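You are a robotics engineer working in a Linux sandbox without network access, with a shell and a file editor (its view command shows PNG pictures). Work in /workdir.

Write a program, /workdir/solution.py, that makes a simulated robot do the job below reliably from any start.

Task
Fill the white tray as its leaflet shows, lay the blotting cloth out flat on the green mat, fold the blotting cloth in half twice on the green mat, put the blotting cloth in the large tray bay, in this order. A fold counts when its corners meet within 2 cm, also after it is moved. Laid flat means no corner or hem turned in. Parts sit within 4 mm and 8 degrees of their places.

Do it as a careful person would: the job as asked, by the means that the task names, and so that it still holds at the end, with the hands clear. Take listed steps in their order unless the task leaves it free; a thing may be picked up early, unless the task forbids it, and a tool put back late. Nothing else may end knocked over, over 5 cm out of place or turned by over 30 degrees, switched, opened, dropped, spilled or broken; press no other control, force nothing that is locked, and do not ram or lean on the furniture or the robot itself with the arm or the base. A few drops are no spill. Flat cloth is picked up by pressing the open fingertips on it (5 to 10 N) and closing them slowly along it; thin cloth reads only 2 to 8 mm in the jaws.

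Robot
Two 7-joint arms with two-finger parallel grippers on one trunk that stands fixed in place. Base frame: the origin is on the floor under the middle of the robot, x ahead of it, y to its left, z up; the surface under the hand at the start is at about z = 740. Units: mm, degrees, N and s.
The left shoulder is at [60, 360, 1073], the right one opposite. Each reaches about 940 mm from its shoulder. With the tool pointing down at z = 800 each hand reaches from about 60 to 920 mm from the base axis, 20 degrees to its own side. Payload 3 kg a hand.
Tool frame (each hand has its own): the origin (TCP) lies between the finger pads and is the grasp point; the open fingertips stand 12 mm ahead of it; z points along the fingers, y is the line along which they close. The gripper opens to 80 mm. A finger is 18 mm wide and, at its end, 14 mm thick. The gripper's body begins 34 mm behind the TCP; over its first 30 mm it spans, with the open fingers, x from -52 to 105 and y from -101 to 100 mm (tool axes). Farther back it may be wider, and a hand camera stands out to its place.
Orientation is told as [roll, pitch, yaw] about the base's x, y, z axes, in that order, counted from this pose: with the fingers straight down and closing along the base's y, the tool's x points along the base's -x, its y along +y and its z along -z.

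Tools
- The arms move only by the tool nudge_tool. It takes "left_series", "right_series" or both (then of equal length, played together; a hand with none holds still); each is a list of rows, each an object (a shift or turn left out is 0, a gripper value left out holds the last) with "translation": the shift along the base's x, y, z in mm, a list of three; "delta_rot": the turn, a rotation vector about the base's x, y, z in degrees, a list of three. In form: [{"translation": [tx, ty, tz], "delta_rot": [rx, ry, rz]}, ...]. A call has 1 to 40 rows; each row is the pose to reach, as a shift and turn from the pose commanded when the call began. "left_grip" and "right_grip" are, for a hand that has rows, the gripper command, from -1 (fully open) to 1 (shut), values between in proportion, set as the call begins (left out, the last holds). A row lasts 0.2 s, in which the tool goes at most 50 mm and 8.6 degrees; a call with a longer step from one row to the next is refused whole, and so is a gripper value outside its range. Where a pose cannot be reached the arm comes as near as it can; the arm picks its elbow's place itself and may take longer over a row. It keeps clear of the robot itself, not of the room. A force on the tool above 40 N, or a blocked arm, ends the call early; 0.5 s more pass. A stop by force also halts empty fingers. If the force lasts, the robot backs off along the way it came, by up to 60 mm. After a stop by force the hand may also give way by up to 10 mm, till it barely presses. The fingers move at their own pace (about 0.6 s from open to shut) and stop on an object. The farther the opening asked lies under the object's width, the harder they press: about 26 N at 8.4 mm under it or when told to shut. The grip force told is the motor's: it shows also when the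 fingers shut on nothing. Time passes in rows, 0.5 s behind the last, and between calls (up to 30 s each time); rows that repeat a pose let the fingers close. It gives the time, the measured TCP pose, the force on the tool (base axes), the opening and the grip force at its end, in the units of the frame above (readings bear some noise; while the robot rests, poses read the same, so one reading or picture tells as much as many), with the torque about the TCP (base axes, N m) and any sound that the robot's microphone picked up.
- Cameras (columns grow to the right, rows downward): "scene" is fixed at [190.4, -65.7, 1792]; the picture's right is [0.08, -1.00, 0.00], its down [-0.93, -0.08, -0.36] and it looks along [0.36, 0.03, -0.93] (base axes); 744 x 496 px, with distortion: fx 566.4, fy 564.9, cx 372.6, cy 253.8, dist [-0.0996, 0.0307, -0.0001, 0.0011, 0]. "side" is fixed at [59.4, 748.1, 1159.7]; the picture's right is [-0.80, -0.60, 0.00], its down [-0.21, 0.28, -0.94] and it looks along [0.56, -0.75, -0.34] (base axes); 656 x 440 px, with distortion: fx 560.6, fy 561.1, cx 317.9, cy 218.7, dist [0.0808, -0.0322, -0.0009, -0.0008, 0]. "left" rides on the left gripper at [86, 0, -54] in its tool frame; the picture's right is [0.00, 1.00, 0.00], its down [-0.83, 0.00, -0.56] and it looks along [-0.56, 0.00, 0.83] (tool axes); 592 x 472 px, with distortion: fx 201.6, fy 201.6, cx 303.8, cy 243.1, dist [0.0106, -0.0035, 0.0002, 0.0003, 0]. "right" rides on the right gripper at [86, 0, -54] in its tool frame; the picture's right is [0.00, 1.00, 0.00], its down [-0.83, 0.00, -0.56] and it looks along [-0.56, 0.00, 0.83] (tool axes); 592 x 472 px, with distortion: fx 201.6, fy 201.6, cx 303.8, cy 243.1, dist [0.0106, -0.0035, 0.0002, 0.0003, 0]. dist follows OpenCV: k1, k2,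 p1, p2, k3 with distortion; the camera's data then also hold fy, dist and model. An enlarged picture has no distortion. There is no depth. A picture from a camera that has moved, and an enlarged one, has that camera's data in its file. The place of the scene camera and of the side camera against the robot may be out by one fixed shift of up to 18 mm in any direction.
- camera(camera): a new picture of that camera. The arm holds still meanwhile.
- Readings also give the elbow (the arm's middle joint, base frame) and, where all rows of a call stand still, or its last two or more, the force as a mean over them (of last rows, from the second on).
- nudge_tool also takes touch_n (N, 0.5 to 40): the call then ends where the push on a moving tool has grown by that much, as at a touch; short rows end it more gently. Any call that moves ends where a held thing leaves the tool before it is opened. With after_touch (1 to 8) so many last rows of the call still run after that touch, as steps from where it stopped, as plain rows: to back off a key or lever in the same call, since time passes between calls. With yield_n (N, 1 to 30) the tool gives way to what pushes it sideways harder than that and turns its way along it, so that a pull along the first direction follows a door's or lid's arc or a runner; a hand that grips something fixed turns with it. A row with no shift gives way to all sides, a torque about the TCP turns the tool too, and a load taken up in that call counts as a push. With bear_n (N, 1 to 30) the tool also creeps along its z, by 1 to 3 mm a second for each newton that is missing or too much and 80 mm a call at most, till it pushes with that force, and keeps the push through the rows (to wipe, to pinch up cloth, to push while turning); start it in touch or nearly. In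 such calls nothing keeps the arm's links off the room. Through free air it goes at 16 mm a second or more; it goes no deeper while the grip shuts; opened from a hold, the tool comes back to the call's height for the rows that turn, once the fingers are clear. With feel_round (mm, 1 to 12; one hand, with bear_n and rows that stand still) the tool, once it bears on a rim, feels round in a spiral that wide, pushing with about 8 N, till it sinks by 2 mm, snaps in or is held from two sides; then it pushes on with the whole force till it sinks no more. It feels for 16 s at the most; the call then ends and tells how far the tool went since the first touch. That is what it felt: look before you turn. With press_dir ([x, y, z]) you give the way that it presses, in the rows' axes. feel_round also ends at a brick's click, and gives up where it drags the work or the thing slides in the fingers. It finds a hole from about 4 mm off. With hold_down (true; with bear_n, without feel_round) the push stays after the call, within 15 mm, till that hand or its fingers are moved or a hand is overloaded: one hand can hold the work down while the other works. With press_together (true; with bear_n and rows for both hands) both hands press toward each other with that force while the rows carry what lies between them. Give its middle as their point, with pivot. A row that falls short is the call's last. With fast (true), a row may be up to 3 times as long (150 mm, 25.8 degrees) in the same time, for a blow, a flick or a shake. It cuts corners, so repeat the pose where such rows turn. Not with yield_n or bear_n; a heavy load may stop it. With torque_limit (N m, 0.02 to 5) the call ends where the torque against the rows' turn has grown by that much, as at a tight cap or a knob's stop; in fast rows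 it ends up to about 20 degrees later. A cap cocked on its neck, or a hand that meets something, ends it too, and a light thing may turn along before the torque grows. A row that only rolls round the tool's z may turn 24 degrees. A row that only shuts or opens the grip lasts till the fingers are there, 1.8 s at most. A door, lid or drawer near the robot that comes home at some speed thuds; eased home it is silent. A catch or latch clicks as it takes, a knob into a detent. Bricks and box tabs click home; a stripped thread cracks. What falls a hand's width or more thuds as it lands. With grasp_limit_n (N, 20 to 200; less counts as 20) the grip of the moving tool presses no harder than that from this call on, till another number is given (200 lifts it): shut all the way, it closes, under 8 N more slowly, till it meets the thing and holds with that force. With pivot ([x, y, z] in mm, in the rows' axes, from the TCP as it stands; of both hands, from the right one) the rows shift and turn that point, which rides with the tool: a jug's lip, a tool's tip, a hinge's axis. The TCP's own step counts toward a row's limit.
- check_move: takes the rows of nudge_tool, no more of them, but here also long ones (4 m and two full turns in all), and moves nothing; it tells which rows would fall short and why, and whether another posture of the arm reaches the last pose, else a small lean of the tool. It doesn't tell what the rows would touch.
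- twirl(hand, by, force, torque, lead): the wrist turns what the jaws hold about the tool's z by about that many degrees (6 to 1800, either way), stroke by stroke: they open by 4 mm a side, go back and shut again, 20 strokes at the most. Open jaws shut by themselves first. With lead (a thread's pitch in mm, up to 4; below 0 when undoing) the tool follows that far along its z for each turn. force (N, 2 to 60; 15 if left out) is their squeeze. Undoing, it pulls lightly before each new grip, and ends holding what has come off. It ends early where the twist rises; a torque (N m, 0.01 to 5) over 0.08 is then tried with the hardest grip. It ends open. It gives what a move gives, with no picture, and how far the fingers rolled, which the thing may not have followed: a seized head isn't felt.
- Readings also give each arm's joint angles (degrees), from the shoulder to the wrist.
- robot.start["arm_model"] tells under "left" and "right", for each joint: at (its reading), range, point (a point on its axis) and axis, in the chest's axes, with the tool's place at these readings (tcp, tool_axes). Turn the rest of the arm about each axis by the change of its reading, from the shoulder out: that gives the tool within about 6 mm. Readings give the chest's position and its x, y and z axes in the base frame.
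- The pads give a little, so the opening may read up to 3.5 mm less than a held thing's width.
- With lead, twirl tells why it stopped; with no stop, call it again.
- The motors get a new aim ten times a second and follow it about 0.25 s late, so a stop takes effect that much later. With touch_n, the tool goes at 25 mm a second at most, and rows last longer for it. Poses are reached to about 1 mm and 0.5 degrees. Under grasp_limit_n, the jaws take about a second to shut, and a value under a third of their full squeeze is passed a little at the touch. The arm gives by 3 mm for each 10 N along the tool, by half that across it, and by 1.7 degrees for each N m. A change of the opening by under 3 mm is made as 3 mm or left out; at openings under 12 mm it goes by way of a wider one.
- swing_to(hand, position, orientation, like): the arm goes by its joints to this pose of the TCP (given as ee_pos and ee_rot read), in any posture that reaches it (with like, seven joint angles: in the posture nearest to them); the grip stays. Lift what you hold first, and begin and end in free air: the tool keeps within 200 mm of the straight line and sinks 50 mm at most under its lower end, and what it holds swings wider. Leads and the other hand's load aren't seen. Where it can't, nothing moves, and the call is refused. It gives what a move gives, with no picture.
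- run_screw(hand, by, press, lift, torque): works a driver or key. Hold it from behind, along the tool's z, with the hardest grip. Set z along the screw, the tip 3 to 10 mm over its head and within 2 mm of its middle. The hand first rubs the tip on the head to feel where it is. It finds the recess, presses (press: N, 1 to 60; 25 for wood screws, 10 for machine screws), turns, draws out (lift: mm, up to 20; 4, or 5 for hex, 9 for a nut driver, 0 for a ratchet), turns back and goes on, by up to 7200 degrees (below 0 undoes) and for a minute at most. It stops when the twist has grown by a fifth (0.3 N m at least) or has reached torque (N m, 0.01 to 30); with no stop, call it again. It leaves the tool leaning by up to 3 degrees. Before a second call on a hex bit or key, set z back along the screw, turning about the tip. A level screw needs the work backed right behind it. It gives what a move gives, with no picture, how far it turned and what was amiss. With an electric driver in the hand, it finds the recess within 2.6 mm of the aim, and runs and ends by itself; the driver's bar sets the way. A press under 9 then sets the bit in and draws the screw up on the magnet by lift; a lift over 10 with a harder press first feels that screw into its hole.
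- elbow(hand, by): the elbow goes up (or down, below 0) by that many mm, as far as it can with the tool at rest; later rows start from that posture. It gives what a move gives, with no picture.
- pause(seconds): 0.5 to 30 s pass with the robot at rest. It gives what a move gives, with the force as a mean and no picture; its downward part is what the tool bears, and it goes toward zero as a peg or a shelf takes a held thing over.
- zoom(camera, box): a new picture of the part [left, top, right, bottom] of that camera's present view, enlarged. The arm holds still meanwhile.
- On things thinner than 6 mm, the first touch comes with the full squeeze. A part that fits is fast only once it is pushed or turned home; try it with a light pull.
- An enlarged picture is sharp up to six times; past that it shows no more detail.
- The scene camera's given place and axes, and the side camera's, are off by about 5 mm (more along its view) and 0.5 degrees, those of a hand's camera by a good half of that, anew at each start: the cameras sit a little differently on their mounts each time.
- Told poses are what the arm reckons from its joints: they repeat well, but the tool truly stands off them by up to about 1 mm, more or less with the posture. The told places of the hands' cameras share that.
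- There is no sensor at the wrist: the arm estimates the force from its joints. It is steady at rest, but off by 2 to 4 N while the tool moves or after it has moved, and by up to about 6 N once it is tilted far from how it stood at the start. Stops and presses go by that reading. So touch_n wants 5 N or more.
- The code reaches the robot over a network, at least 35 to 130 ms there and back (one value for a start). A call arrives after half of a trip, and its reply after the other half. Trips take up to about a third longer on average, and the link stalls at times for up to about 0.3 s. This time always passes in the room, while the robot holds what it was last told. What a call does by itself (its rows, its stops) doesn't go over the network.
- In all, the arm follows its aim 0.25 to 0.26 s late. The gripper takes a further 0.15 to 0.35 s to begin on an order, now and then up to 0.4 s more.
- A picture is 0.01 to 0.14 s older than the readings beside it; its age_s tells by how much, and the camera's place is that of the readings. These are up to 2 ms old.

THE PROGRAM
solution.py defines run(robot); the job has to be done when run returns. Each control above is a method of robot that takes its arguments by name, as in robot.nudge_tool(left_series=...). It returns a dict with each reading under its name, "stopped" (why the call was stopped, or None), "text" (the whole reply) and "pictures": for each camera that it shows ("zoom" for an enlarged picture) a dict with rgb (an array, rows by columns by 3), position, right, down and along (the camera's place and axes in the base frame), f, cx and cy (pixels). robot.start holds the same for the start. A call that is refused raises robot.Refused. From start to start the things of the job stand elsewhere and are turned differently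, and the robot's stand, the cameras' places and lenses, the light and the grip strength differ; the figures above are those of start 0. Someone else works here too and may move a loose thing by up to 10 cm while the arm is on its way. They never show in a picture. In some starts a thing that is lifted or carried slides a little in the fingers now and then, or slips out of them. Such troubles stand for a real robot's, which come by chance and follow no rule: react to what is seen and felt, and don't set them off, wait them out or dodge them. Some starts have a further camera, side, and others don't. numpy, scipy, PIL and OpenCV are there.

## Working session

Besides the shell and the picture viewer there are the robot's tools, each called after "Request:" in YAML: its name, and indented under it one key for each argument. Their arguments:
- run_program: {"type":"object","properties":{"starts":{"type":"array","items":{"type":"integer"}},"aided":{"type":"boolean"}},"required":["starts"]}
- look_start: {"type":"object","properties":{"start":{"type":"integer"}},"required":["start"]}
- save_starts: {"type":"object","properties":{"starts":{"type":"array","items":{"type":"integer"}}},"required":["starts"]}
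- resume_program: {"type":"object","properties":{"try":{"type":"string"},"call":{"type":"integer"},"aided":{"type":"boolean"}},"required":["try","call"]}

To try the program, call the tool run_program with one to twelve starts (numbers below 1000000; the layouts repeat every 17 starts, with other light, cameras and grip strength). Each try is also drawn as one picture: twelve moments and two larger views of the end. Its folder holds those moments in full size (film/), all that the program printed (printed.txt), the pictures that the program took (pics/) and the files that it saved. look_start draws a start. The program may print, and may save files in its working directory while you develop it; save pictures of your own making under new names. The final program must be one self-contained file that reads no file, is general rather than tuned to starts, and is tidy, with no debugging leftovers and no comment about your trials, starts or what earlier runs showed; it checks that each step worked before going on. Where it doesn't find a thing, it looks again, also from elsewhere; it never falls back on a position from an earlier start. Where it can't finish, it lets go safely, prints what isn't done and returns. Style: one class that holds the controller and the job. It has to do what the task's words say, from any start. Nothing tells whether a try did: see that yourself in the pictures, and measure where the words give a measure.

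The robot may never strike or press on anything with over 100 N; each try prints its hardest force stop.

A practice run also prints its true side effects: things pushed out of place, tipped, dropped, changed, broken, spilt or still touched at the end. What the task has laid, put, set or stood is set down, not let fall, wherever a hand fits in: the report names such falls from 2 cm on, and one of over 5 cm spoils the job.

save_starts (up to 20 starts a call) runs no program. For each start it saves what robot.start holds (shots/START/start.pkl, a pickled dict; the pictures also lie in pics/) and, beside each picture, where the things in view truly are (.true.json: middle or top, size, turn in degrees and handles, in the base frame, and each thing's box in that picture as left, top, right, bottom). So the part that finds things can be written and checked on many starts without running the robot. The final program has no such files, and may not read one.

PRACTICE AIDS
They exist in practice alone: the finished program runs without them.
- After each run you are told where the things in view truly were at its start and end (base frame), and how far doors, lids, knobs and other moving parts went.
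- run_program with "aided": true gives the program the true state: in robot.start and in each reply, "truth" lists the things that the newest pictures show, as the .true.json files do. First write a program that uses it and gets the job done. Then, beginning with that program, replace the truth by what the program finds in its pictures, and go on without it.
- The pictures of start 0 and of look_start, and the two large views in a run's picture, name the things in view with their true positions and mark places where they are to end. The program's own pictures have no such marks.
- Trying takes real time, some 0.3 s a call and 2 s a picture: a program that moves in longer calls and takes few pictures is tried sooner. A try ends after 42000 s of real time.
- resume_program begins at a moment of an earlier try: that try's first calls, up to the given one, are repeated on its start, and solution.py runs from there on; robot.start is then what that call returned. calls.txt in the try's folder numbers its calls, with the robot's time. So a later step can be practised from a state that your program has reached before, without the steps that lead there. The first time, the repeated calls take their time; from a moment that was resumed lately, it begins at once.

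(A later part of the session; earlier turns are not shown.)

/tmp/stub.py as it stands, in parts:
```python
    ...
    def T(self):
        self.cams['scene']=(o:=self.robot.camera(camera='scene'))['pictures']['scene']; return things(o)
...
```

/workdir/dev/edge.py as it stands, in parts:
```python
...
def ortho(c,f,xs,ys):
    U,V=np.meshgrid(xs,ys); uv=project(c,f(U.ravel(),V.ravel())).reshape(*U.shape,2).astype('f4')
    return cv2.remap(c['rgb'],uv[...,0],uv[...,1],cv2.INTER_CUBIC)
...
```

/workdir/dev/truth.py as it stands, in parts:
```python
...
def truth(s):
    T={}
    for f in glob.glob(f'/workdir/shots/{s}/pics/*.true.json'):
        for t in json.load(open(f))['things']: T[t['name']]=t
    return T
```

```bash
cd /workdir && cat dev/p5_cloth.py dev/t_aid.py dev/b1.sh dev/b2.sh dev/t_f2.py
```

```text
    # ---------------------------------------------------------------- holding cloth

    def tips(self, hand, point, yaw, opening=0.0, lean=(0.0, 0.0)):
        """The pose that puts the fingertips at a point, leaning outward if the reach demands it."""
        rot = self.leaned(hand, point + UP * TIP, yaw, lean, spare=8.0)[1]
        tcp = point - TIP * rot[:, 2]
        return tcp + UP * (point[2] - lowest((tcp, rot), opening)[0]), rot

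    def level_tips(self, hand, point, yaw, opening):
        """As tips, but with both fingertips at one height: the hand leans only across its jaws."""
        for pitch in sorted(range(-30, 31, 2), key=abs):
            rot = tool_rot(yaw, pitch * toward(yaw)[:2])
            tcp = point - TIP * rot[:, 2]
            pose = tcp + UP * (point[2] - lowest((tcp, rot), opening)[0]), rot
            if self.spare_reach(hand, pose) > 4:
                break
        return pose

    def pinch(self, poses):
        """Press open fingertips on one layer of cloth and close them along it."""
        self.move({h: (p - UP * 3.5, r) for h, (p, r) in poses.items()}, step=6)
        self.grip(list(poses), 0)
        self.grip(list(poses), 0)
        return self.holds_cloth(poses)

    def holds_cloth(self, hands):
        return all(self.width(hand) > 0.8 for hand in hands)

    def carry_cloth(self, steps):
        """Lead the hands through poses, step by step, and check that they still hold the cloth."""
        hands = list(steps[0])
        self.play({h: [step[h] for step in steps] for h in hands})
        if not self.holds_cloth(hands):
            raise Unfinished("the cloth left the fingers")
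        if any(norm(self.pose(h)[0] - steps[-1][h][0]) > 8 for h in hands):
            raise Unfinished("the arms could not follow the cloth's way")

    def pair(self, middle, angle, span, lean=(0.0, 0.0)):
        """Both hands on a level line of that heading, the left one ahead, their cameras outward."""
        half = toward(angle) * span / 2
        return {"left": self.tips("left", middle + half, angle + 180),
                "right": self.tips("right", middle - half, angle, lean=lean)}

    @staticmethod
    def laying_way(hang, drag, last=7.0):
        """Way (ahead, up) of the fingertips that lays down cloth hanging from them, its far end at 0.

        The end touches down earlier and is dragged to its place, which keeps its hem from turning in.
        """
        count = int((hang + drag) / 10)
        way = [(-drag - 20, hang + 48), (-drag - 16, hang + 34), (-drag - 9, hang + 21)]
        return way + [((hang + 4) * k - drag * (1 - k) ** 2, last + (hang + 12 - last) * (1 - k))
                      for k in np.arange(count + 1) / count]

    # ---------------------------------------------------------------- laying the cloth out

    def cloth_place(self):
        """Middle of the flat cloth on the mat: at easy reach, and as far left as the tray allows."""
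        tray = local(self.mat, carry(self.tray, SOLIDS["tray"]))
        left = np.clip(tray[:, 1].min() - 32, CLOTH + 8 - MAT_SIZE[1] / 2, MAT_SIZE[1] / 2 - 15)
        room = (MAT_SIZE[0] - CLOTH) / 2 - 16
        return carry(self.mat, [np.clip(500 - self.mat[0][0], -room, room), left - CLOTH / 2, 0])

    def lay_out(self):
        near, far = self.see_cloth_edge()
        along = unit(far - near)
        angle, inward = heading(along), np.cross(UP, along)
        spots = {"right": near + along * PINCH_SIDE, "left": far - along * PINCH_SIDE}
        poses = {}
        for hand, yaw in (("right", angle), ("left", angle + 180)):
            poses[hand] = self.level_tips(hand, spots[hand] + inward * (PINCH / 2 + 5), yaw, PINCH)
            self.travel({hand: (poses[hand][0] + UP * 16, poses[hand][1])}, opening=PINCH)
        if not self.pinch(poses):
            raise Unfinished("the cloth's corners could not be pinched")
        hang, span = CLOTH - PINCH - 5, CLOTH - 2 * PINCH_SIDE + self.variant['span']
        held = {h: at_height(carry(self.aim[h], [0, 0, TIP]), BENCH + 6) for h in HANDS}
        first_span, forward = norm(held["left"] - held["right"]), max(0.0, 510 - held["right"][0])
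        steps = []
        for k in ease(np.arange(1, 25) / 24):
            turned, width = angle + (90 - angle) * k, first_span + (span - first_span) * min(1, 3 * k)
            middle = held["right"] + toward(turned) * width / 2 + [forward * k, 0, (hang + 85) * k]
            steps.append(self.pair(middle, turned, width, np.array([5, 18]) * min(1, 6 * k, 2 - 2 * k)))
        self.carry_cloth(steps)
        self.raise_elbows()
        place, ahead = self.cloth_place(), self.mat[1][:, 0]
        square, touch = heading(ahead) + 90, place - ahead * CLOTH / 2
        way = [touch + ahead * s + UP * z for s, z in self.laying_way(hang, min(100.0, touch[0] - 290))]
        over = at_height(way[0], middle[2])
        self.carry_cloth([self.pair(middle + (over - middle) * [k ** 2, k, k], 90 + (square - 90) * k, span)
                          for k in ease(np.arange(1, 25) / 24)])
        self.raise_elbows()
        self.carry_cloth([self.pair(point, square, span) for point in [(over + way[0]) / 2] + way])
        self.release_flat(ahead)
        self.park()
        print('wanted', place.round()[:2].tolist())

    def release_flat(self, ahead):
        self.shift(HANDS, -UP * 8, 4)
        self.grip(HANDS, PINCH, 3)
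        outward = {"left": np.cross(UP, ahead), "right": np.cross(ahead, UP)}
        self.move({h: (self.aim[h][0] + ahead * 12 + outward[h] * self.variant['out'], self.aim[h][1]) for h in HANDS}, 5)
        self.shift(HANDS, UP * 50, 15)

    # ---------------------------------------------------------------- folding

    def strip_place(self, middle, along):
        """Where the middle of the strip's open edge is to lie, so that a finger fits beside its left end."""
        ahead, tray, options = np.cross(along, UP), carry(self.tray, SOLIDS["tray"]), []
        for dx in range(-30, 41, 10):
            for dy in range(-30, 21, 2):
                end = middle + ahead * dx + along * dy
                left, right = end + along * (CLOTH / 2 + 4), end - along * (CLOTH / 2 + 4)
                finger = left - ahead * 52 + along * 19 + np.outer([-9, 9], ahead)
                edge = np.vstack([finger, line(left, left - ahead * CLOTH / 2, 20)[:, :3] + along * 4])
                gap = np.linalg.norm((np.abs(local(self.tray, edge)[:, :2]) - np.array(TRAY_SIZE) / 2 + 10).clip(0), axis=1).min() - 10
                over = -MAT_SIZE[1] / 2 - local(self.mat, right)[1]
                options.append((5 * max(0, 5 - gap) + max(0, over + 12) + 0.1 * abs(dy) + 0.05 * abs(dx - 30), dx, dy, gap, over))
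        _, dx, dy, gap, over = min(options)
        print('strip', dx, dy, round(gap), round(over))
        return middle + ahead * dx + along * dy

    def fold_across(self):
        """First fold: both hands lift the cloth's middle line and lay it down toward the robot."""
        near_left, near_right, far_right, far_left = self.see_cloth()
        left, right = (near_left + far_left) / 2, (near_right + far_right) / 2
        along = unit(left - right)
        angle = heading(along)
        poses = {"right": self.level_tips("right", right + along * PINCH_SIDE, angle, PINCH),
                 "left": self.level_tips("left", left - along * PINCH_SIDE, angle + 180, PINCH)}
        for hand, (point, rot) in poses.items():
            self.travel({hand: (point + UP * 16, rot)}, opening=PINCH)
        if not self.pinch(poses):
            raise Unfinished("the cloth's middle line could not be pinched")
        middle, span = (left + right) / 2, norm(left - right) - 2 * PINCH_SIDE
        hang, ahead = (CLOTH - PINCH) / 2, np.cross(along, UP)
        end = self.strip_place(middle, along)
        way = [end - ahead * s + UP * z for s, z in self.laying_way(hang, 20, 9) + [(hang + 10, 6)]]
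        rise = way[0] - middle
        way = [middle + rise * [k ** 3, k ** 3, k] + UP * 6 * (1 - k) for k in ease(np.arange(1, 13) / 12)] + way
        self.carry_cloth([self.pair(point, angle, span) for point in way])
        self.grip(HANDS, 24, 3)
        self.move({h: [(self.aim[h][0] - ahead * 18 + UP * 8, self.aim[h][1]),
                       (self.aim[h][0] - ahead * 30 + UP * 45, self.aim[h][1])] for h in HANDS}, 12)
        self.park()

    def fold_over(self):
        """Second fold: one hand takes the strip's left end and carries it over to the right end."""
        hand, opening, inset = "right", self.variant['w2'], self.variant['d2']
        near_left, near_right, far_right, far_left = self.see_cloth()
        along = unit(far_right - far_left)
        back, yaw = np.cross(along, UP), heading(along) + 270
        spot = far_left + back * inset + along * (opening / 2 - 4)
        tilted = tool_rot(yaw, along[:2] * np.degrees(1.15 / (opening + 14.5)))
        self.travel({hand: (spot + UP * (TIP + 18), tilted)}, opening=opening)
        self.move({hand: (spot + UP * (TIP - 5), tilted)}, 6)
        start = self.aim[hand][0]
        self.play({hand: [(start + along * (opening / 2 - 2) * k, tilted) for k in (0.1, 0.45, 0.8, 1, 1, 1)]},
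                  0, grasp_limit_n=40)
        self.grip([hand], 0)
        print('w', self.width(hand))
        start = at_height(self.aim[hand][0], BENCH + 6)
        end = far_right + back * inset - along * (opening - 13) + UP * 14
        self.carry_cloth([{hand: self.tips(hand, start + (end - start) * k + UP * 74 * np.sin(np.pi * k), yaw)}
                          for k in ease(np.arange(1, 21) / 20)])
        self.grip([hand], 40, 3)
        self.shift([hand], UP * (self.variant['h'] - 14), 6)
        self.shift([hand], along * 60, 6)
        self.shift([hand], UP * 40, 15)
        self.park()

    # ---------------------------------------------------------------- putting the cloth away

    def put_away(self):
        """Take the packet by its open corner, where all four layers end, and lay it in the bay."""
        hand, depth, hang = "right", 24.0, 170.0
        corner, inward = self.see_open_corner()
        yaw = heading(inward)
        spot = corner + inward * depth
        self.travel({hand: (spot + UP * (TIP + 24), tool_rot(yaw))}, opening=80)
        self.move({hand: (spot + UP * (TIP - 1.0), tool_rot(yaw))}, 6)
        self.grip([hand], 0)
        if self.state['stopped']: print('stop')
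        self.grip([hand], 0)
        print('w', self.width(hand))
        self.carry_cloth([{hand: self.tips(hand, spot + inward * 80 * k * k + UP * (4 + (hang + 75) * k), yaw)}
                          for k in ease(np.arange(1, 17) / 16)])
        bay = carry(self.tray, [*BAY, TRAY_FLOOR])
        options = []
        for angle in heading(self.tray[1][:, 0]) + np.array([45, 135, 225, 315]):
            end, touch = bay - toward(angle) * (95 - depth), bay + toward(angle) * 100
            pose = self.tips(hand, end + UP * 6, angle)
            roll = abs(self.roll(hand, end, angle))
            options.append((abs(wrap(angle - yaw)) + 10 * max(0, roll - 130)
                            + 30 * norm(yaw_and_lean(pose[1])[1])
                            + 50 * max(0, 8 - clearance(pose, 60, self.parts_in_tray())), angle, end, touch))
        _, angle, end, touch = min(options, key=lambda option: option[0])
        over = self.tips(hand, at_height(touch, BENCH + hang + 79), angle)
        steps = [{hand: pose} for pose in self.between(hand, self.aim[hand], over, ease(np.arange(1, 21) / 20))]
        steps += [{hand: self.tips(hand, touch + UP * (hang + z), angle)} for z in (65, 45, 28, 20)]
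        self.carry_cloth(steps)
        self.carry_cloth([{hand: self.tips(hand, touch + (end - touch) * k + UP * (6 + (hang + 14) * (1 - k) ** 1.25), angle)}
                          for k in np.arange(1, 21) / 20])
        self.grip([hand], 64, 4)
        self.shift([hand], UP * 45, 15)
        self.grip([hand], 0)
        inward = toward(angle)
        if self.variant['pat']:
            self.move({hand: [self.tips(hand, end - inward * 6 + UP * z, angle) for z in (30, 2, 50)]}, 8)
        else:
            self.move({hand: [self.tips(hand, end + inward * s + UP * z, angle) for s, z in ((50, 40), (50, 7), (-22, 6), (-22, 50))]}, 8)
        self.park()

    def __init__(self, robot):
        self.robot, self.state = robot, robot.start
        self.aim = {h: self.pose(h) for h in HANDS}
        self.shoulder = {"left":np.array([60,360,1073.]),"right":np.array([60,-360,1073.])}
        self.cams={}
    def T(self):
        self.cams['scene']=(o:=self.robot.camera(camera='scene'))['pictures']['scene']; return things(o)
    def note(self,tag): pass
    def report(self,tag,r=200):
        t=self.T()['blotting cloth']; t=things(zoom_at(self.robot,'scene',self.cams['scene'],t['centre'],r))['blotting cloth']; C=np.array(t['own_corners'],float)
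        D=np.linalg.norm(C[:,None]-C,axis=2)
        print(tag,{'flat':lambda:(t['lies_open'],[round(D[i,(i+1)%4]) for i in range(4)],t['top_z'],C.mean(0)[:2].round().tolist()),'fold1':lambda:(np.round(C[0]-C[3]).tolist(),np.round(C[1]-C[2]).tolist()) if D[0,3]<D[0,1] else (np.round(C[0]-C[1]).tolist(),np.round(C[3]-C[2]).tolist())}.get(tag,lambda:(round(D.max()),(C-C.mean(0)).round().astype(int).tolist(),t['top_z']))())
    def see_cloth_edge(self):
        C=np.array(self.T()['blotting cloth']['own_corners'],float); C[:,2]=BENCH; return C[1],C[2]
    def see_cloth(self):
        C=np.array(self.T()['blotting cloth']['own_corners'],float); C[:,2]=BENCH; m=C.mean(0)
        if np.ptp(C[:,0])<120:
            C=C[np.argsort(C[:,1])]; R,L=C[:2].mean(0),C[2:].mean(0); L[1]=C[3,1]; b=np.cross(unit(R-L),UP)*135; return L+b,R+b,R,L
        return [C[np.argmax((C-m)@d)] for d in ([-1,1,0],[-1,-1,0],[1,-1,0],[1,1,0])]
    def see_open_corner(self):
        t=self.T()['blotting cloth']; C=np.array(t['own_corners'],float); ang=heading(np.array(t['centre'])-C.mean(0)); u,v=toward(ang+45),toward(ang-45)
        return u*(C@u).min()+v*(C@v).min()+UP*BENCH,toward(ang)
    def parts_in_tray(self): return carry(self.tray,SOLIDS['cup']+[*RING,4])
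    def make_room(self,C):
        tray=self.tray; edge=line(C[0],C[1])[:,:3]; best=None; C=np.array(C)
        free=lambda t:carry(t,SOLIDS['tray'])[:,1].min()-(self.mat[0][1]-200)
        def gap(t,P): return np.linalg.norm((np.abs(local(t,P)[:,:2])-[102,155]).clip(0),axis=1).min()
        for dy in range(-44,45,4):
            for da in range(-20,21,5):
                t=(tray[0]+[0,dy,0],turn(UP*da)@tray[1])
                cost=max(0,315-free(t))+2*max(0,16-gap(t,edge))+2*max(0,22-gap(t,C))+.1*abs(dy)+.3*abs(da)+3*bool(dy or da)
                if best is None or cost<best[0]: best=cost,t,dy,da
        if not any(best[2:]): return
        G=[]
        for p,yaw in (((0,153,0),0),((100,40,0),90),((-100,40,0),90)):
            for h in HANDS:
                for f in (0,180):
                    g=(np.array(p)+UP*(6.5+TIP),tool_rot(yaw+f)); a,b=chain(tray,g),chain(best[1],g)
                    if self.reaches(h,a) and self.reaches(h,b): G.append((-norm(b[0]-a[0])+.1*abs(self.roll(h,a[0],yaw_and_lean(a[1])[0])),h,a,b))
        _,h,a,b=min(G,key=lambda g:g[0])
        self.travel({h:(a[0]+UP*20,a[1])},opening=24); self.move({h:a},8); self.grip([h],0); self.move({h:b},6)
        self.grip([h],24); self.shift([h],UP*40); self.park()
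        t=self.T()['build-up tray']; self.tray=placed(*t['centre'][:2],t['yaw'])
    def run(self):
        g=np.random.default_rng(); self.variant=dict(span=int(g.choice([-2,2])),out=int(g.choice([4,9])),w2=46,d2=int(g.choice([46,56])),h=int(g.choice([9,12])),pat=int(g.integers(2))); print(*self.variant.values())
        self.park(); T=self.T(); tr=T['build-up tray']; self.tray=placed(*tr['centre'][:2],tr['yaw']); self.mat=placed(*T['green mat']['top'][:2],0)
        try:
            self.make_room(self.see_cloth_edge())
            self.lay_out(); self.report('flat'); self.fold_across(); self.report('fold1'); self.fold_over(); self.report('fold2',130); self.put_away(); self.report('bay',130)
        except Unfinished as e: print(e,[self.width(h) for h in HANDS],[self.pose(h)[0].round().tolist() for h in HANDS],self.state['stopped'],[l[:200] for l in self.state['text'].split('\n') if 'short' in l])
def run(robot): Job(robot).run()
#!/bin/bash
# aided cloth build: b1.sh [stub file]
python3 - "${1:-dev/t_aid.py}" <<'P'
import sys
r=lambda n:open(n).read()
b=r('dev/base.py'); b=b[b.index('def project'):]
open('solution.py','w').write(r('dev/p0_head.py')+r('dev/p1_shapes.py')+b+'class Job:\n'+r('dev/p2_motion.py')+r('dev/p5_cloth.py')+r(sys.argv[1]))
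P
python3 -m py_compile solution.py
#!/bin/bash
# aided resume test: b2.sh test.py (its run replaces that of t_aid.py)
sed '/^    def run(self)/,$d' dev/t_aid.py > /tmp/stub.py; cat $1 >> /tmp/stub.py; bash dev/b1.sh /tmp/stub.py
    def snap(self,p,r=150):
        self.robot.zoom(camera='right',box=[150,200,460,440])
        if 'side' in self.robot.start['pictures'] or True:
            if 'side' not in self.cams: self.cams['side']=self.robot.camera(camera='side')['pictures']['side']
            zoom_at(self.robot,'side',self.cams['side'],p,r)
    def run(self):
        hand, opening, inset = "right", 46, 46
        near_left, near_right, far_right, far_left = self.see_cloth()
        along = unit(far_right - far_left); mid=(near_left+far_right)/2+UP*30
        back, yaw = np.cross(along, UP), heading(along) + 270
        spot = far_left + back * inset + along * (opening / 2 - 4)
        tilted = tool_rot(yaw, along[:2] * np.degrees(1.15 / (opening + 14.5)))
        self.travel({hand: (spot + UP * (TIP + 18), tilted)}, opening=opening)
        self.move({hand: (spot + UP * (TIP - 5), tilted)}, 6)
        print(self.state['right_wrist_force'],self.state['right_ee_rot'],self.pose(hand)[0]); self.snap(mid)
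        start = self.aim[hand][0]
        self.play({hand: [(start + along * (opening / 2 - 2) * k, tilted) for k in (0.1, 0.45, 0.8, 1, 1, 1)]},0, grasp_limit_n=40)
        print(self.state['stopped'],self.state['right_wrist_force'],self.state['right_ee_rot'],self.pose(hand)[0],self.width(hand))
        self.grip([hand], 0); self.snap(mid)
        start = at_height(self.aim[hand][0], BENCH + 6)
        end = far_right + back * inset - along * (opening - 13) + UP * 14
        S=[{hand: self.tips(hand, start + (end - start) * k + UP * 74 * np.sin(np.pi * k), yaw)} for k in ease(np.arange(1, 21) / 20)]
        for a,b in ((0,5),(5,9),(9,12),(12,15),(15,20)):
            self.carry_cloth(S[a:b]); self.snap(mid); print(self.width(hand),end=' ')
        self.grip([hand], 40, 3); self.snap(mid)
        self.shift([hand], -UP * 2, 6)
        self.shift([hand], along * 60, 6); self.snap(mid)
        self.report('fold2',130)
def run(robot): Job(robot).run()
```

```bash
cd /workdir && cat dev/base.py dev/edge.py dev/meas1.py dev/off.py dev/truth.py dev/mont.py; cat shots/0/pics/000_scene.true.json | head -c 5000
```

```text
import numpy as np, cv2, pickle, json, time
from scipy.spatial.transform import Rotation as Rot
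R0=np.diag([-1.,1,-1])
def rot_of(rpy): return Rot.from_euler('xyz',rpy,degrees=True).as_matrix()@R0
def rpy_of(R): return Rot.from_matrix(R@R0.T).as_euler('xyz',degrees=True)
class B:
    def __init__(s,robot):
        s.r=robot; s.last=robot.start; s.n=0
        s.cmd={h:(np.array(s.last[h+'_ee_pos']),rot_of(s.last[h+'_ee_rot'])) for h in('left','right')}
    def rows(s,h,p,R,n):
        p0,Rc=s.cmd[h]; d=np.array(p)-p0; w=Rot.from_matrix(R@Rc.T).as_rotvec(degrees=True)
        return [dict(translation=list(map(float,d*k/n)),delta_rot=list(map(float,w*k/n))) for k in range(1,n+1)]
    def go(s,step=40,**kw):
        T={h:kw.pop(h) for h in('left','right') if h in kw}
        n=1
        for h,(p,rpy) in T.items():
            R=rot_of(rpy); p0,Rc=s.cmd[h]
            n=max(n,int(np.ceil(np.linalg.norm(np.array(p)-p0)/step)),int(np.ceil(np.degrees(Rot.from_matrix(R@Rc.T).magnitude())/8)))
        a={h+'_series':s.rows(h,p,rot_of(rpy),n) for h,(p,rpy) in T.items()}
        s.last=o=s.r.nudge_tool(**a,**kw)
        for h,(p,rpy) in T.items():
            s.cmd[h]=(np.array(p,float),rot_of(rpy)) if not o['stopped'] else (np.array(o[h+'_ee_pos']),rot_of(o[h+'_ee_rot']))
        return o
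    def save(s,name,o): pickle.dump(o,open(name+'.pkl','wb'))
def project(c,P):
    P=np.atleast_2d(P)-c['position']; x=P@c['right']; y=P@c['down']; z=P@c['along']; x=x/z;y=y/z
    if c.get('dist') is not None:
        k1,k2,p1,p2,k3=c['dist']; r=x*x+y*y; g=1+k1*r+k2*r*r+k3*r**3
        x,y=x*g+2*p1*x*y+p2*(r+2*x*x),y*g+p1*(r+2*y*y)+2*p2*x*y
    return np.stack([c['f']*x+c['cx'],c.get('fy',c['f'])*y+c['cy']],1)
def gv(w): return float(np.clip(1-w/40.,-1,1))
def things(o): return {x['name']:x for x in o['truth']}
def st(o,h): return f"t={o['time_s']} {h} p={o[h+'_ee_pos']} r={o[h+'_ee_rot']} F={o[h+'_wrist_force']} w={o[h+'_width']} ff={o[h+'_finger_force']} stop={o['stopped']}"
def zoom_at(robot,cam,c,P,r):
    P=np.array(P,float); u=project(c,P)[0]; d=r*c['f']/((P-c['position'])@c['along'])
    H,W=c['rgb'].shape[:2]; a=W/H
    d=min(d,H/2-1); u=np.clip(u,[d*a,d],[W-d*a,H-d])
    return robot.zoom(camera=cam,box=[int(u[0]-d*a),int(u[1]-d),int(u[0]+d*a),int(u[1]+d)])
def cl(o):
    t=things(o).get('blotting cloth')
    return None if t is None else {k:t[k] for k in t if k in('own_corners','top_z','lies_open')}
import numpy as np, cv2
from scipy.spatial.transform import Rotation as Rot
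from scipy.optimize import least_squares
from scipy.ndimage import map_coordinates
from base import project
def moved(c,x):
    c=dict(c); R=Rot.from_rotvec(np.radians(x[3:6])).as_matrix()
    c['position']=c['position']+x[:3]
    for k in('right','down','along'): c[k]=R@c[k]
    return c
def seg(a,b,step=6):
    a,b=np.array(a,float),np.array(b,float); n=max(2,int(np.linalg.norm(b-a)/step)); t=(np.arange(n)+.5)/n
    return a+t[:,None]*(b-a),np.tile((b-a)/np.linalg.norm(b-a),(n,1))
def measure(c,img,P,T,r):
    u=project(c,P); t=project(c,P+T*.5)-u; t/=np.linalg.norm(t,axis=1)[:,None]; n=np.stack([t[:,1],-t[:,0]],1)
    s=np.arange(-r-1,r+1.01,.5); q=u[:,None]+s[None,:,None]*n[:,None]
    pr=sum(map_coordinates(img,[q[...,1]+k*t[:,1:],q[...,0]+k*t[:,:1]],order=1,mode='nearest') for k in(-1.5,0,1.5))/3
    g=pr[:,3:-1]-pr[:,1:-3]; i=np.clip(g.argmax(1),1,g.shape[1]-2); k=np.arange(len(P))
    a,b,d=g[k,i-1],g[k,i],g[k,i+1]; off=s[2:-2][i]+.5*np.clip(.5*(a-d)/np.minimum(a-2*b+d,-1e-6),-1,1)
    H,W=img.shape; ok=(u[:,0]>r)&(u[:,0]<W-r)&(u[:,1]>r)&(u[:,1]<H-r)
    return u+off[:,None]*n,n,b*ok
def ortho(c,f,xs,ys):
    U,V=np.meshgrid(xs,ys); uv=project(c,f(U.ravel(),V.ravel())).reshape(*U.shape,2).astype('f4')
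    return cv2.remap(c['rgb'],uv[...,0],uv[...,1],cv2.INTER_CUBIC)
def gray(c): return cv2.GaussianBlur(c['rgb'].astype('f4').mean(2),(0,0),.7)
def line(a,b,n):
    a,b=np.array(a,float),np.array(b,float); t=(np.arange(n)+.5)/n
    return np.c_[a+t[:,None]*(b-a),np.tile((b-a)/np.linalg.norm(b-a),(n,1))]
def box(w,h,z,cx=0,cy=0,sign=1,n=24,trim=6):
    x,y=w/2,h/2; S=[((-x+trim,-y),(x-trim,-y)),((x,-y+trim),(x,y-trim)),((x-trim,y),(-x+trim,y)),((-x,y-trim),(-x,-y+trim))]
    E=np.vstack([line((a[0]+cx,a[1]+cy,z),(b[0]+cx,b[1]+cy,z),n) for a,b in S]); E[:,3:]*=sign; return E
def circ(r,z,cx=0,cy=0,sign=1,n=40):
    a=np.arange(n)*2*np.pi/n; return np.c_[cx+r*np.cos(a),cy+r*np.sin(a),0*a+z,-sign*np.sin(a),sign*np.cos(a),0*a]
def put(x,E):
    R=Rot.from_euler('z',x[2],degrees=True).as_matrix(); return E[:,:3]@R.T+[x[0],x[1],740],E[:,3:]@R.T
import pickle,glob,cv2,numpy as np,sys
sys.path.insert(0,'dev')
from base import *; from edge import *
D=pickle.load(open('runs/007_start6/close.pkl','rb'))
S0=dict(h=16,w=4,vd=-45,hd=16,wd=4,pu=-39,pv=-85,pw=98,ph=68,pz=10,piw=88,pih=58,ru=59,rv=-85,ro=30,ri=24,rz=11)
K=list(S0)
def tray(p):
    s=dict(zip(K,p)); globals().update(s)
    return np.vstack([box(204,310,h),box(204-2*w,310-2*w,h,sign=-1),line((-92,vd-wd/2,hd),(92,vd-wd/2,hd),24),line((92,vd+wd/2,hd),(-92,vd+wd/2,hd),24),
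      box(pw,ph,pz,pu,pv,n=12,trim=10),box(piw,pih,pz,pu,pv,-1,n=12),circ(ro,rz,ru,rv),circ(ri,rz,ru,rv,-1)])
def cam(n,x):
    c=D[n]['pic']
    if n[0]=='z': return moved(c,x[:6])
    R=rot_of(D[n]['state']['left_ee_rot']); return moved(c,np.r_[R@x[9:12],R@x[12:15]])
def model(n,x):
    if n=='z_mat': return put([605,-205,0],box(390,400,0,sign=-1,n=50))
    return put(x[6:9],tray(x[15:]))
x0=np.zeros(15+len(K)); x0[6:9]=590,57,-89; x0[15:]=list(S0.values()); x=x0.copy()
sig=np.r_[[15]*3,[.5]*3,1,1,1,[3]*3,[.3]*3,[2]*len(K)]
names=['z_mat','z_tray','z_small','h0','h1','h2']
for it,r in enumerate([22,10,3,3,3,3,3,2,2,2]):
    M={}
    for n in names:
        if it<2 and n!='z_mat': continue
        c=cam(n,x); P,T=model(n,x); u,nn,g=measure(c,gray(D[n]['pic']),P,T,r*(1 if n in('z_tray','z_mat') else 2.5)); M[n]=(u,nn,g>3)
    def res(x):
        o=[(x-x0)/sig]
        for n,(u,nn,k) in M.items(): o.append((((project(cam(n,x),model(n,x)[0]) -u)*nn).sum(1))[k]/(.7 if it>1 else 3))
        return np.concatenate(o)
    s=least_squares(res,x,loss='cauchy',max_nfev=15); x=s.x
print(np.round(x[:15],2),np.median(abs(s.fun))); print(dict(zip(K,np.round(x[15:],2).tolist())))
pickle.dump(x,open('/tmp/x6.pkl','wb'))
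ims=[]
for n in('z_small','h1'):
    im=D[n]['pic']['rgb'][:,:,::-1].copy()
    for u in project(cam(n,x),model(n,x)[0]): cv2.circle(im,tuple((u*16).astype(int)),14,(0,0,255),-1,cv2.LINE_AA,4)
    ims.append(cv2.resize(im,(int(im.shape[1]*500/im.shape[0]),500)))
cv2.imwrite('/tmp/a.png',np.hstack(ims))
import sys,numpy as np
sys.path.insert(0,'/workdir/dev')
r=lambda n:open('/workdir/dev/'+n).read()
exec(r('p0_head.py')+r('p1_shapes.py')+'class Job:\n'+r('p2_motion.py')+r('p5_cloth.py'))
J=Job(); J.shoulder={"left":np.array([60,360,1073.]),"right":np.array([60,-360,1073.])}
from truth import truth
import kin
import json,glob,pickle,numpy as np
def truth(s):
    T={}
    for f in glob.glob(f'/workdir/shots/{s}/pics/*.true.json'):
        for t in json.load(open(f))['things']: T[t['name']]=t
    return T
import sys,cv2,numpy as np
# mont.py out cols width files...
out,cols,w=sys.argv[1],int(sys.argv[2]),int(sys.argv[3]); fs=sys.argv[4:]
ims=[]
for f in fs:
    im=cv2.imread(f); im=cv2.resize(im,(w,int(im.shape[0]*w/im.shape[1])),interpolation=cv2.INTER_AREA if w<im.shape[1] else cv2.INTER_CUBIC)
    cv2.putText(im,f.split('/')[-1][:-4][:24],(3,14),0,.45,(0,0,255),1); ims.append(im)
h=max(i.shape[0] for i in ims)
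ims=[np.pad(i,((0,h-i.shape[0]),(0,0),(0,0))) for i in ims]
while len(ims)%cols: ims.append(ims[0]*0)
cv2.imwrite(out,np.vstack([np.hstack(ims[i:i+cols]) for i in range(0,len(ims),cols)]))
{"time_s": 0.0, "things": [{"name": "build-up tray", "centre": [523.0, 42.0, 752.0], "size": [204.0, 310.0, 25.0], "yaw": 110.0, "tilt": 0, "foot_top_z": [740.0, 765.0], "box": [252, 196, 393, 370]}, {"name": "welled mixing plate", "centre": [729.0, 245.0, 747.0], "size": [85.0, 55.0, 15.0], "yaw": 1.0, "tilt": 0, "foot_top_z": [740.0, 755.0], "box": [218, 156, 250, 196]}, {"name": "rinsing cup", "centre": [709.0, 353.0, 765.0], "size": [50.0, 49.0, 50.0], "yaw": -118.0, "tilt": 0, "foot_top_z": [740.0, 790.0], "box": [162, 161, 193, 192]}, {"name": "build-up brush", "centre": [740.0, 14.0, 763.0], "size": [170.0, 9.0, 9.0], "yaw": -89.0, "tilt": 1, "foot_top_z": [756.0, 769.0], "box": [303, 172, 339, 177]}, {"name": "blotting cloth", "centre": [522.0, 296.0, 742.0], "corners": [[659.0, 332.0, 741.0], [402.0, 395.0, 741.0], [398.0, 206.0, 741.0], [655.0, 198.0, 741.0]], "top_z": 757.0, "own_corners": [[376.0, 333.0, 741.0], [398.0, 206.0, 741.0], [655.0, 198.0, 741.0], [606.0, 227.0, 752.0]], "lies_open": 0.59, "box": [129, 204, 251, 342]}, {"name": "green mat", "top": [555.0, -255.0, 740.0], "size": [400.0, 390.0], "yaw": -90.0}, {"name": "large tray bay", "top": [472.0, 24.0, 744.0], "size": [192.0, 190.0], "yaw": 110.0}, {"name": "premolar section", "centre": [800.0, -103.0, 762.0], "size": [16.0, 15.0, 32.0], "yaw": -90.0, "tilt": 0, "foot_top_z": [746.0, 778.0]}, {"name": "premolar die", "centre": [800.0, -144.0, 760.0], "size": [7.0, 14.0, 28.0], "yaw": -90.0, "tilt": 0, "foot_top_z": [746.0, 774.0]}, {"name": "wooden brush rest", "centre": [739.0, 27.0, 752.0], "size": [115.0, 32.0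, 25.0], "yaw": -89.0, "tilt": 0, "foot_top_z": [740.0, 765.0], "box": [311, 168, 344, 187]}, {"name": "incisor section", "centre": [801.0, -186.0, 763.0], "size": [37.0, 17.0, 34.0], "yaw": -90.0, "tilt": 0, "foot_top_z": [746.0, 780.0]}, {"name": "molar die", "centre": [800.0, -228.0, 760.0], "size": [11.0, 14.0, 28.0], "yaw": -90.0, "tilt": 0, "foot_top_z": [746.0, 774.0]}, {"name": "double molar section", "centre": [845.0, -102.0, 762.0], "size": [22.0, 15.0, 32.0], "yaw": -90.0, "tilt": 0, "foot_top_z": [746.0, 778.0]}, {"name": "canine die", "centre": [845.0, -144.0, 760.0], "size": [10.0, 15.0, 28.0], "yaw": -90.0, "tilt": 0, "foot_top_z": [746.0, 774.0]}, {"name": "single molar section", "centre": [845.0, -186.0, 762.0], "size": [10.0, 14.0, 32.0], "yaw": -90.0, "tilt": 0, "foot_top_z": [746.0, 778.0]}]}
```

View /workdir/start0/pics/000_scene.png

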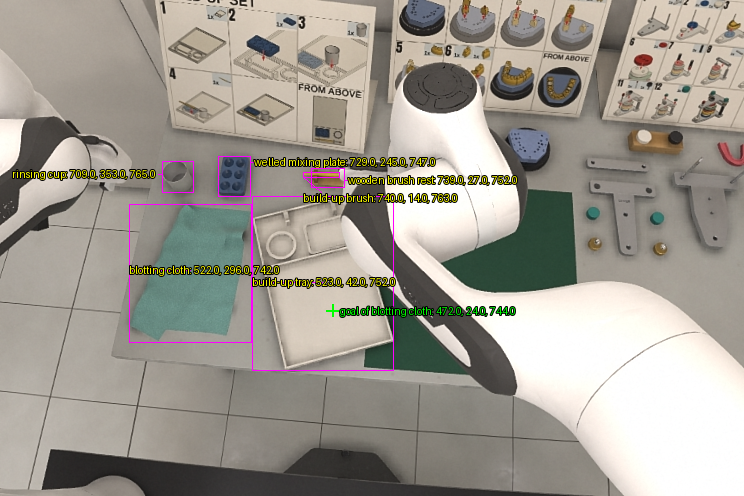

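```bash
cd /workdir && cat > /tmp/v.py <<'E'
import sys,pickle,cv2,numpy as np
sys.path.insert(0,'dev')
from base import *; from edge import ortho
ims=[]
for s in (1,2,3,5,6,7,8,9,10,13,15,16):
    D=pickle.load(open(f'runs/005_start{s}/survey.pkl','rb'))
    c=D['scene']['pic']
    o=ortho(c,lambda U,V:np.c_[V,U,0*U+740],np.arange(620,-660,-2.),np.arange(1000,220,-2.))
    o=o[:,:,::-1].copy(); cv2.putText(o,str(s),(5,20),0,.7,(0,0,255),2); ims.append(o)
    print(s,c['position'].round(),round(c['f']),c['rgb'].shape,c['along'].round(2),np.round(c['dist'],2), D['l0']['pic']['rgb'].shape, round(D['l0']['pic']['f']))
cv2.imwrite('/tmp/a.png',np.vstack([np.hstack(ims[i:i+3]) for i in range(0,12,3)]))
E
python3 /tmp/v.py
```

```text
1 [ 341.   77. 1805.] 572 (496, 744, 3) [ 0.29 -0.12 -0.95] [-0.1   0.03 -0.    0.    0.  ] (472, 592, 3) 202
2 [ 287. -108. 1794.] 560 (496, 744, 3) [ 0.34  0.02 -0.94] [-0.1   0.03 -0.    0.    0.  ] (472, 592, 3) 202
3 [ 231. -316. 1793.] 358 (496, 744, 3) [ 0.19  0.22 -0.96] [-0.1   0.03 -0.    0.    0.  ] (472, 592, 3) 202
5 [ 365.   -2. 1853.] 512 (496, 744, 3) [ 0.13  0.01 -0.99] [-0.1   0.03 -0.    0.    0.  ] (472, 592, 3) 202
6 [ 309.    4. 1802.] 579 (496, 744, 3) [ 0.3  -0.   -0.95] [-0.1   0.03 -0.    0.    0.  ] (472, 592, 3) 202
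7 [ 472. -202. 1841.] 363 (496, 744, 3) [ 0.08  0.08 -0.99] [-0.1   0.03 -0.    0.    0.  ] (472, 592, 3) 202
8 [ 328. -200. 1797.] 369 (496, 744, 3) [ 0.18  0.18 -0.97] [-0.1   0.03 -0.    0.    0.  ] (472, 592, 3) 202
9 [ 416.   40. 1830.] 422 (496, 744, 3) [ 0.18  0.   -0.98] [-0.1   0.03 -0.    0.    0.  ] (472, 592, 3) 202
10 [  32. -257. 2106.] 615 (496, 744, 3) [ 0.4   0.09 -0.91] [-0.1   0.03 -0.    0.    0.  ] (472, 592, 3) 202
13 [ 443.  -87. 1844.] 375 (496, 744, 3) [-0.    0.12 -0.99] [-0.1   0.03 -0.    0.    0.  ] (472, 592, 3) 202
15 [ 326.  -93. 1824.] 503 (496, 744, 3) [ 0.18 -0.03 -0.98] [-0.1   0.03 -0.    0.    0.  ] (472, 592, 3) 202
16 [ 384.   95. 1841.] 493 (496, 744, 3) [ 0.15 -0.07 -0.99] [-0.1   0.03 -0.    0.    0.  ] (472, 592, 3) 202
```

View /tmp/a.png

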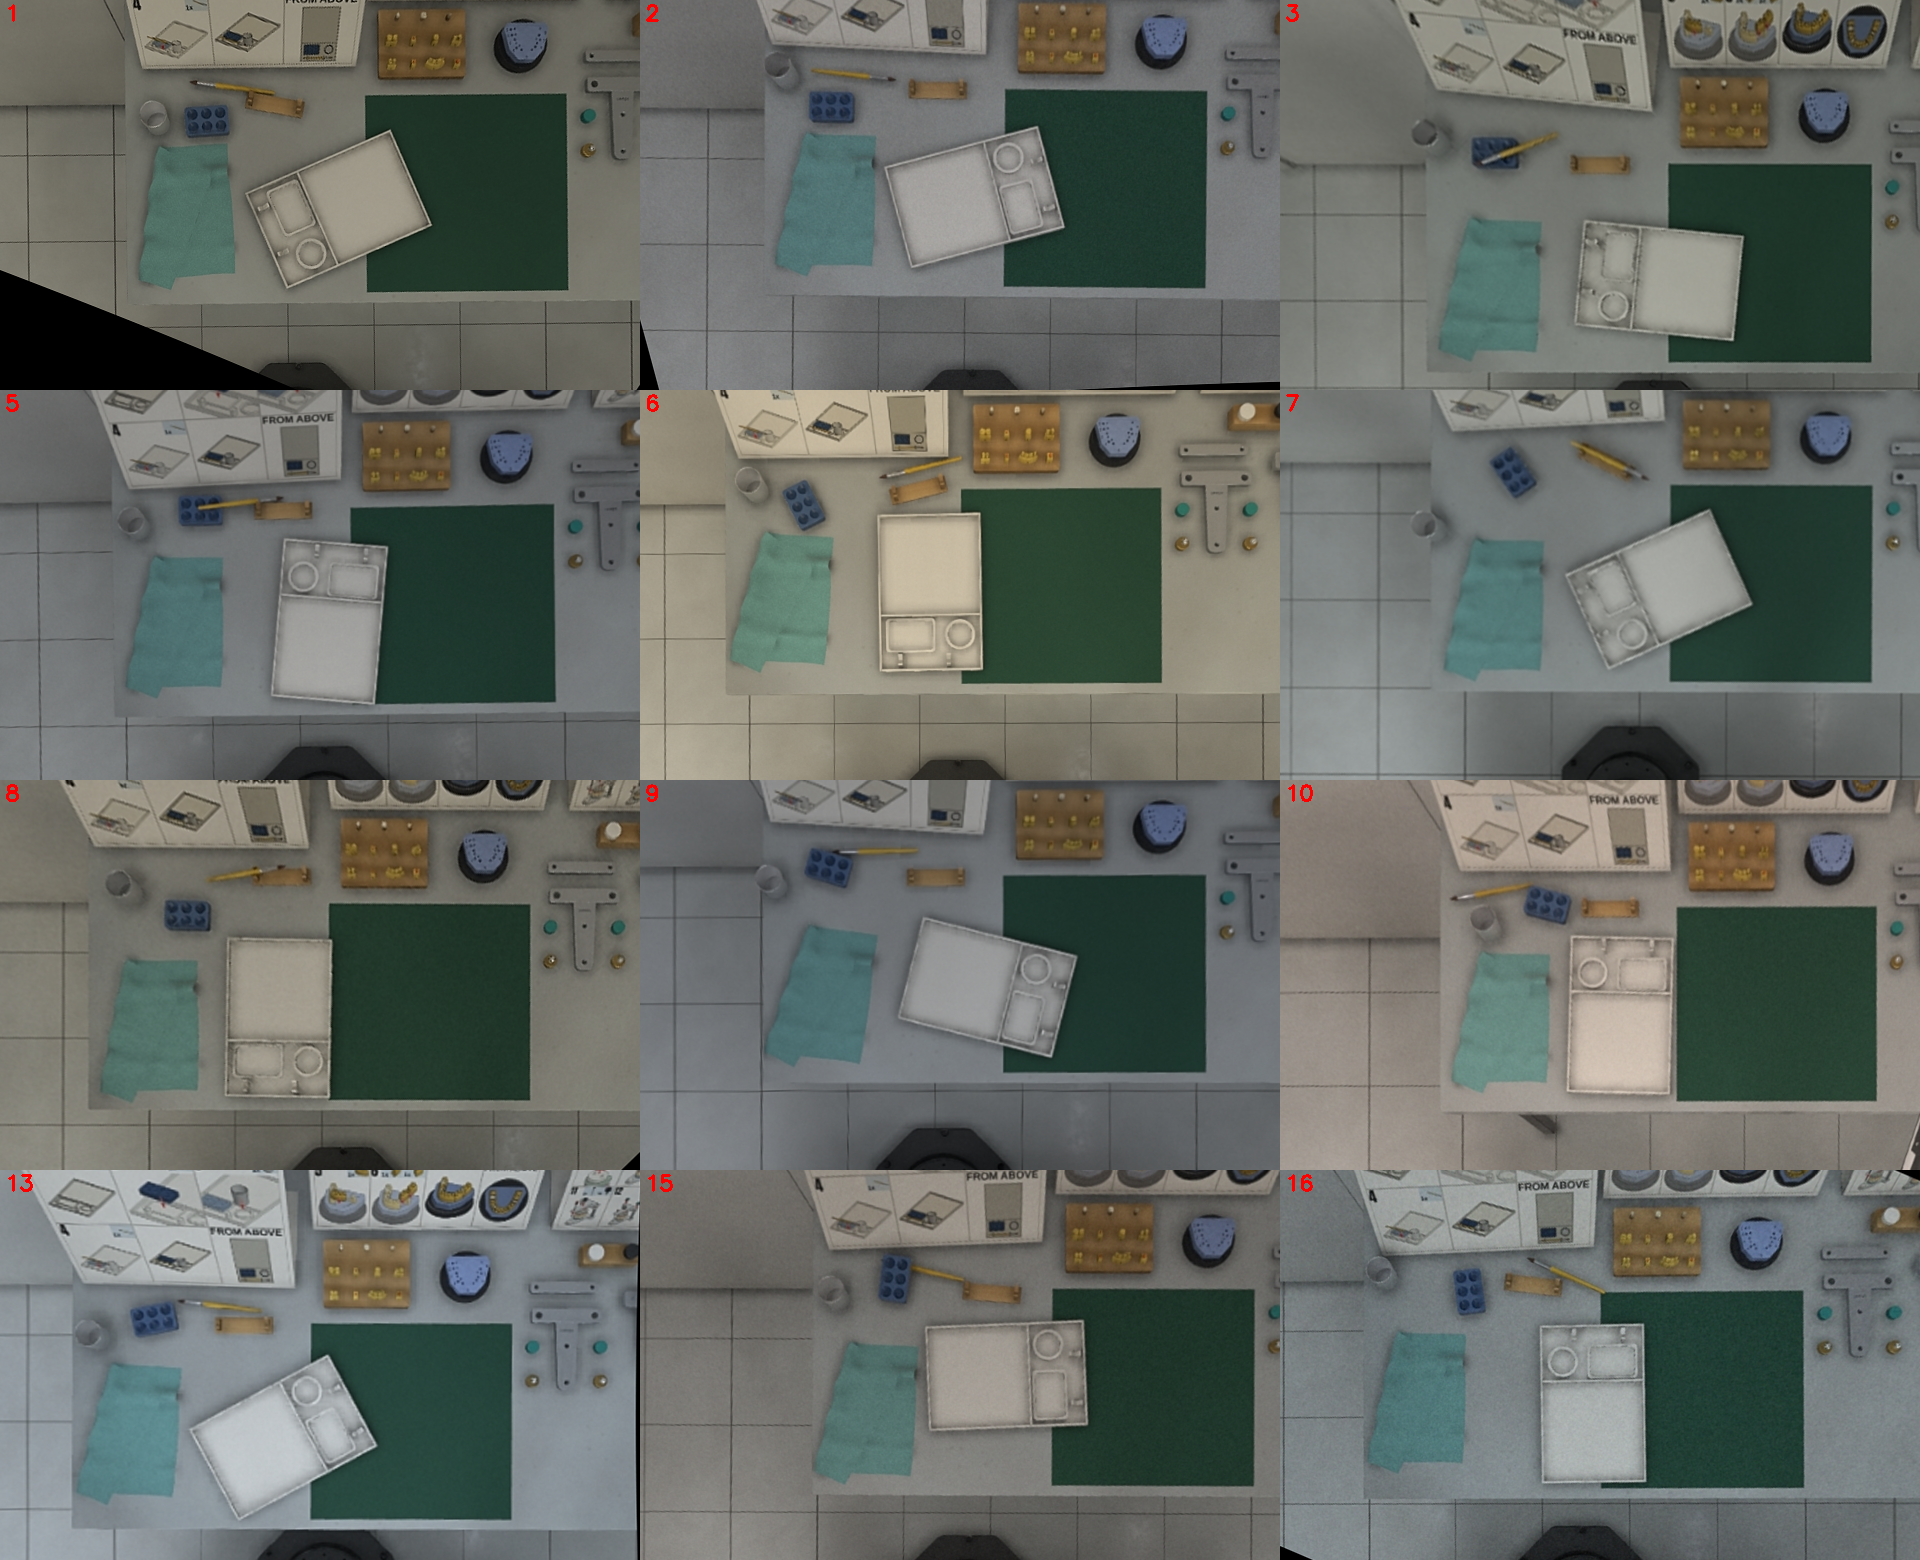

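```bash
cd /workdir && cat > /tmp/v.py <<'E'
import sys,pickle,cv2,numpy as np
sys.path.insert(0,'dev')
from base import *; from edge import ortho
from truth import truth
rows=[]
for s in (1,3,5,7,8,10,15,16):
    D=pickle.load(open(f'runs/005_start{s}/survey.pkl','rb')); T=truth(s); ims=[]
    for n,t,z,r in(('scene','rinsing cup',790,70),('z_cup','rinsing cup',790,70),('l_cup','rinsing cup',790,70),('z_plate','welled mixing plate',755,80),('l_cup','welled mixing plate',755,80),('z_brush','build-up brush',750,110),('l_brush','build-up brush',750,110)):
        c=D[n]['pic']; p=T[t]['centre']; g=np.linspace(r,-r,200)
        ims.append(ortho(c,lambda U,V:np.c_[V+p[0],U+p[1],0*U+z],g,g)[:,:,::-1])
    rows.append(np.hstack(ims))
print(D['l_cup']['state']['left_ee_pos'],D['l_cup']['state']['left_ee_rot'],T['rinsing cup']['centre'],D['z_cup']['pic']['f'])
cv2.imwrite('/tmp/a.png',np.vstack(rows))
E
python3 /tmp/v.py
```

```text
[719.7, 380.8, 929.5] [0.2, -11.7, 0.0] [780.0, 422.0, 765.0] 2138.0
```

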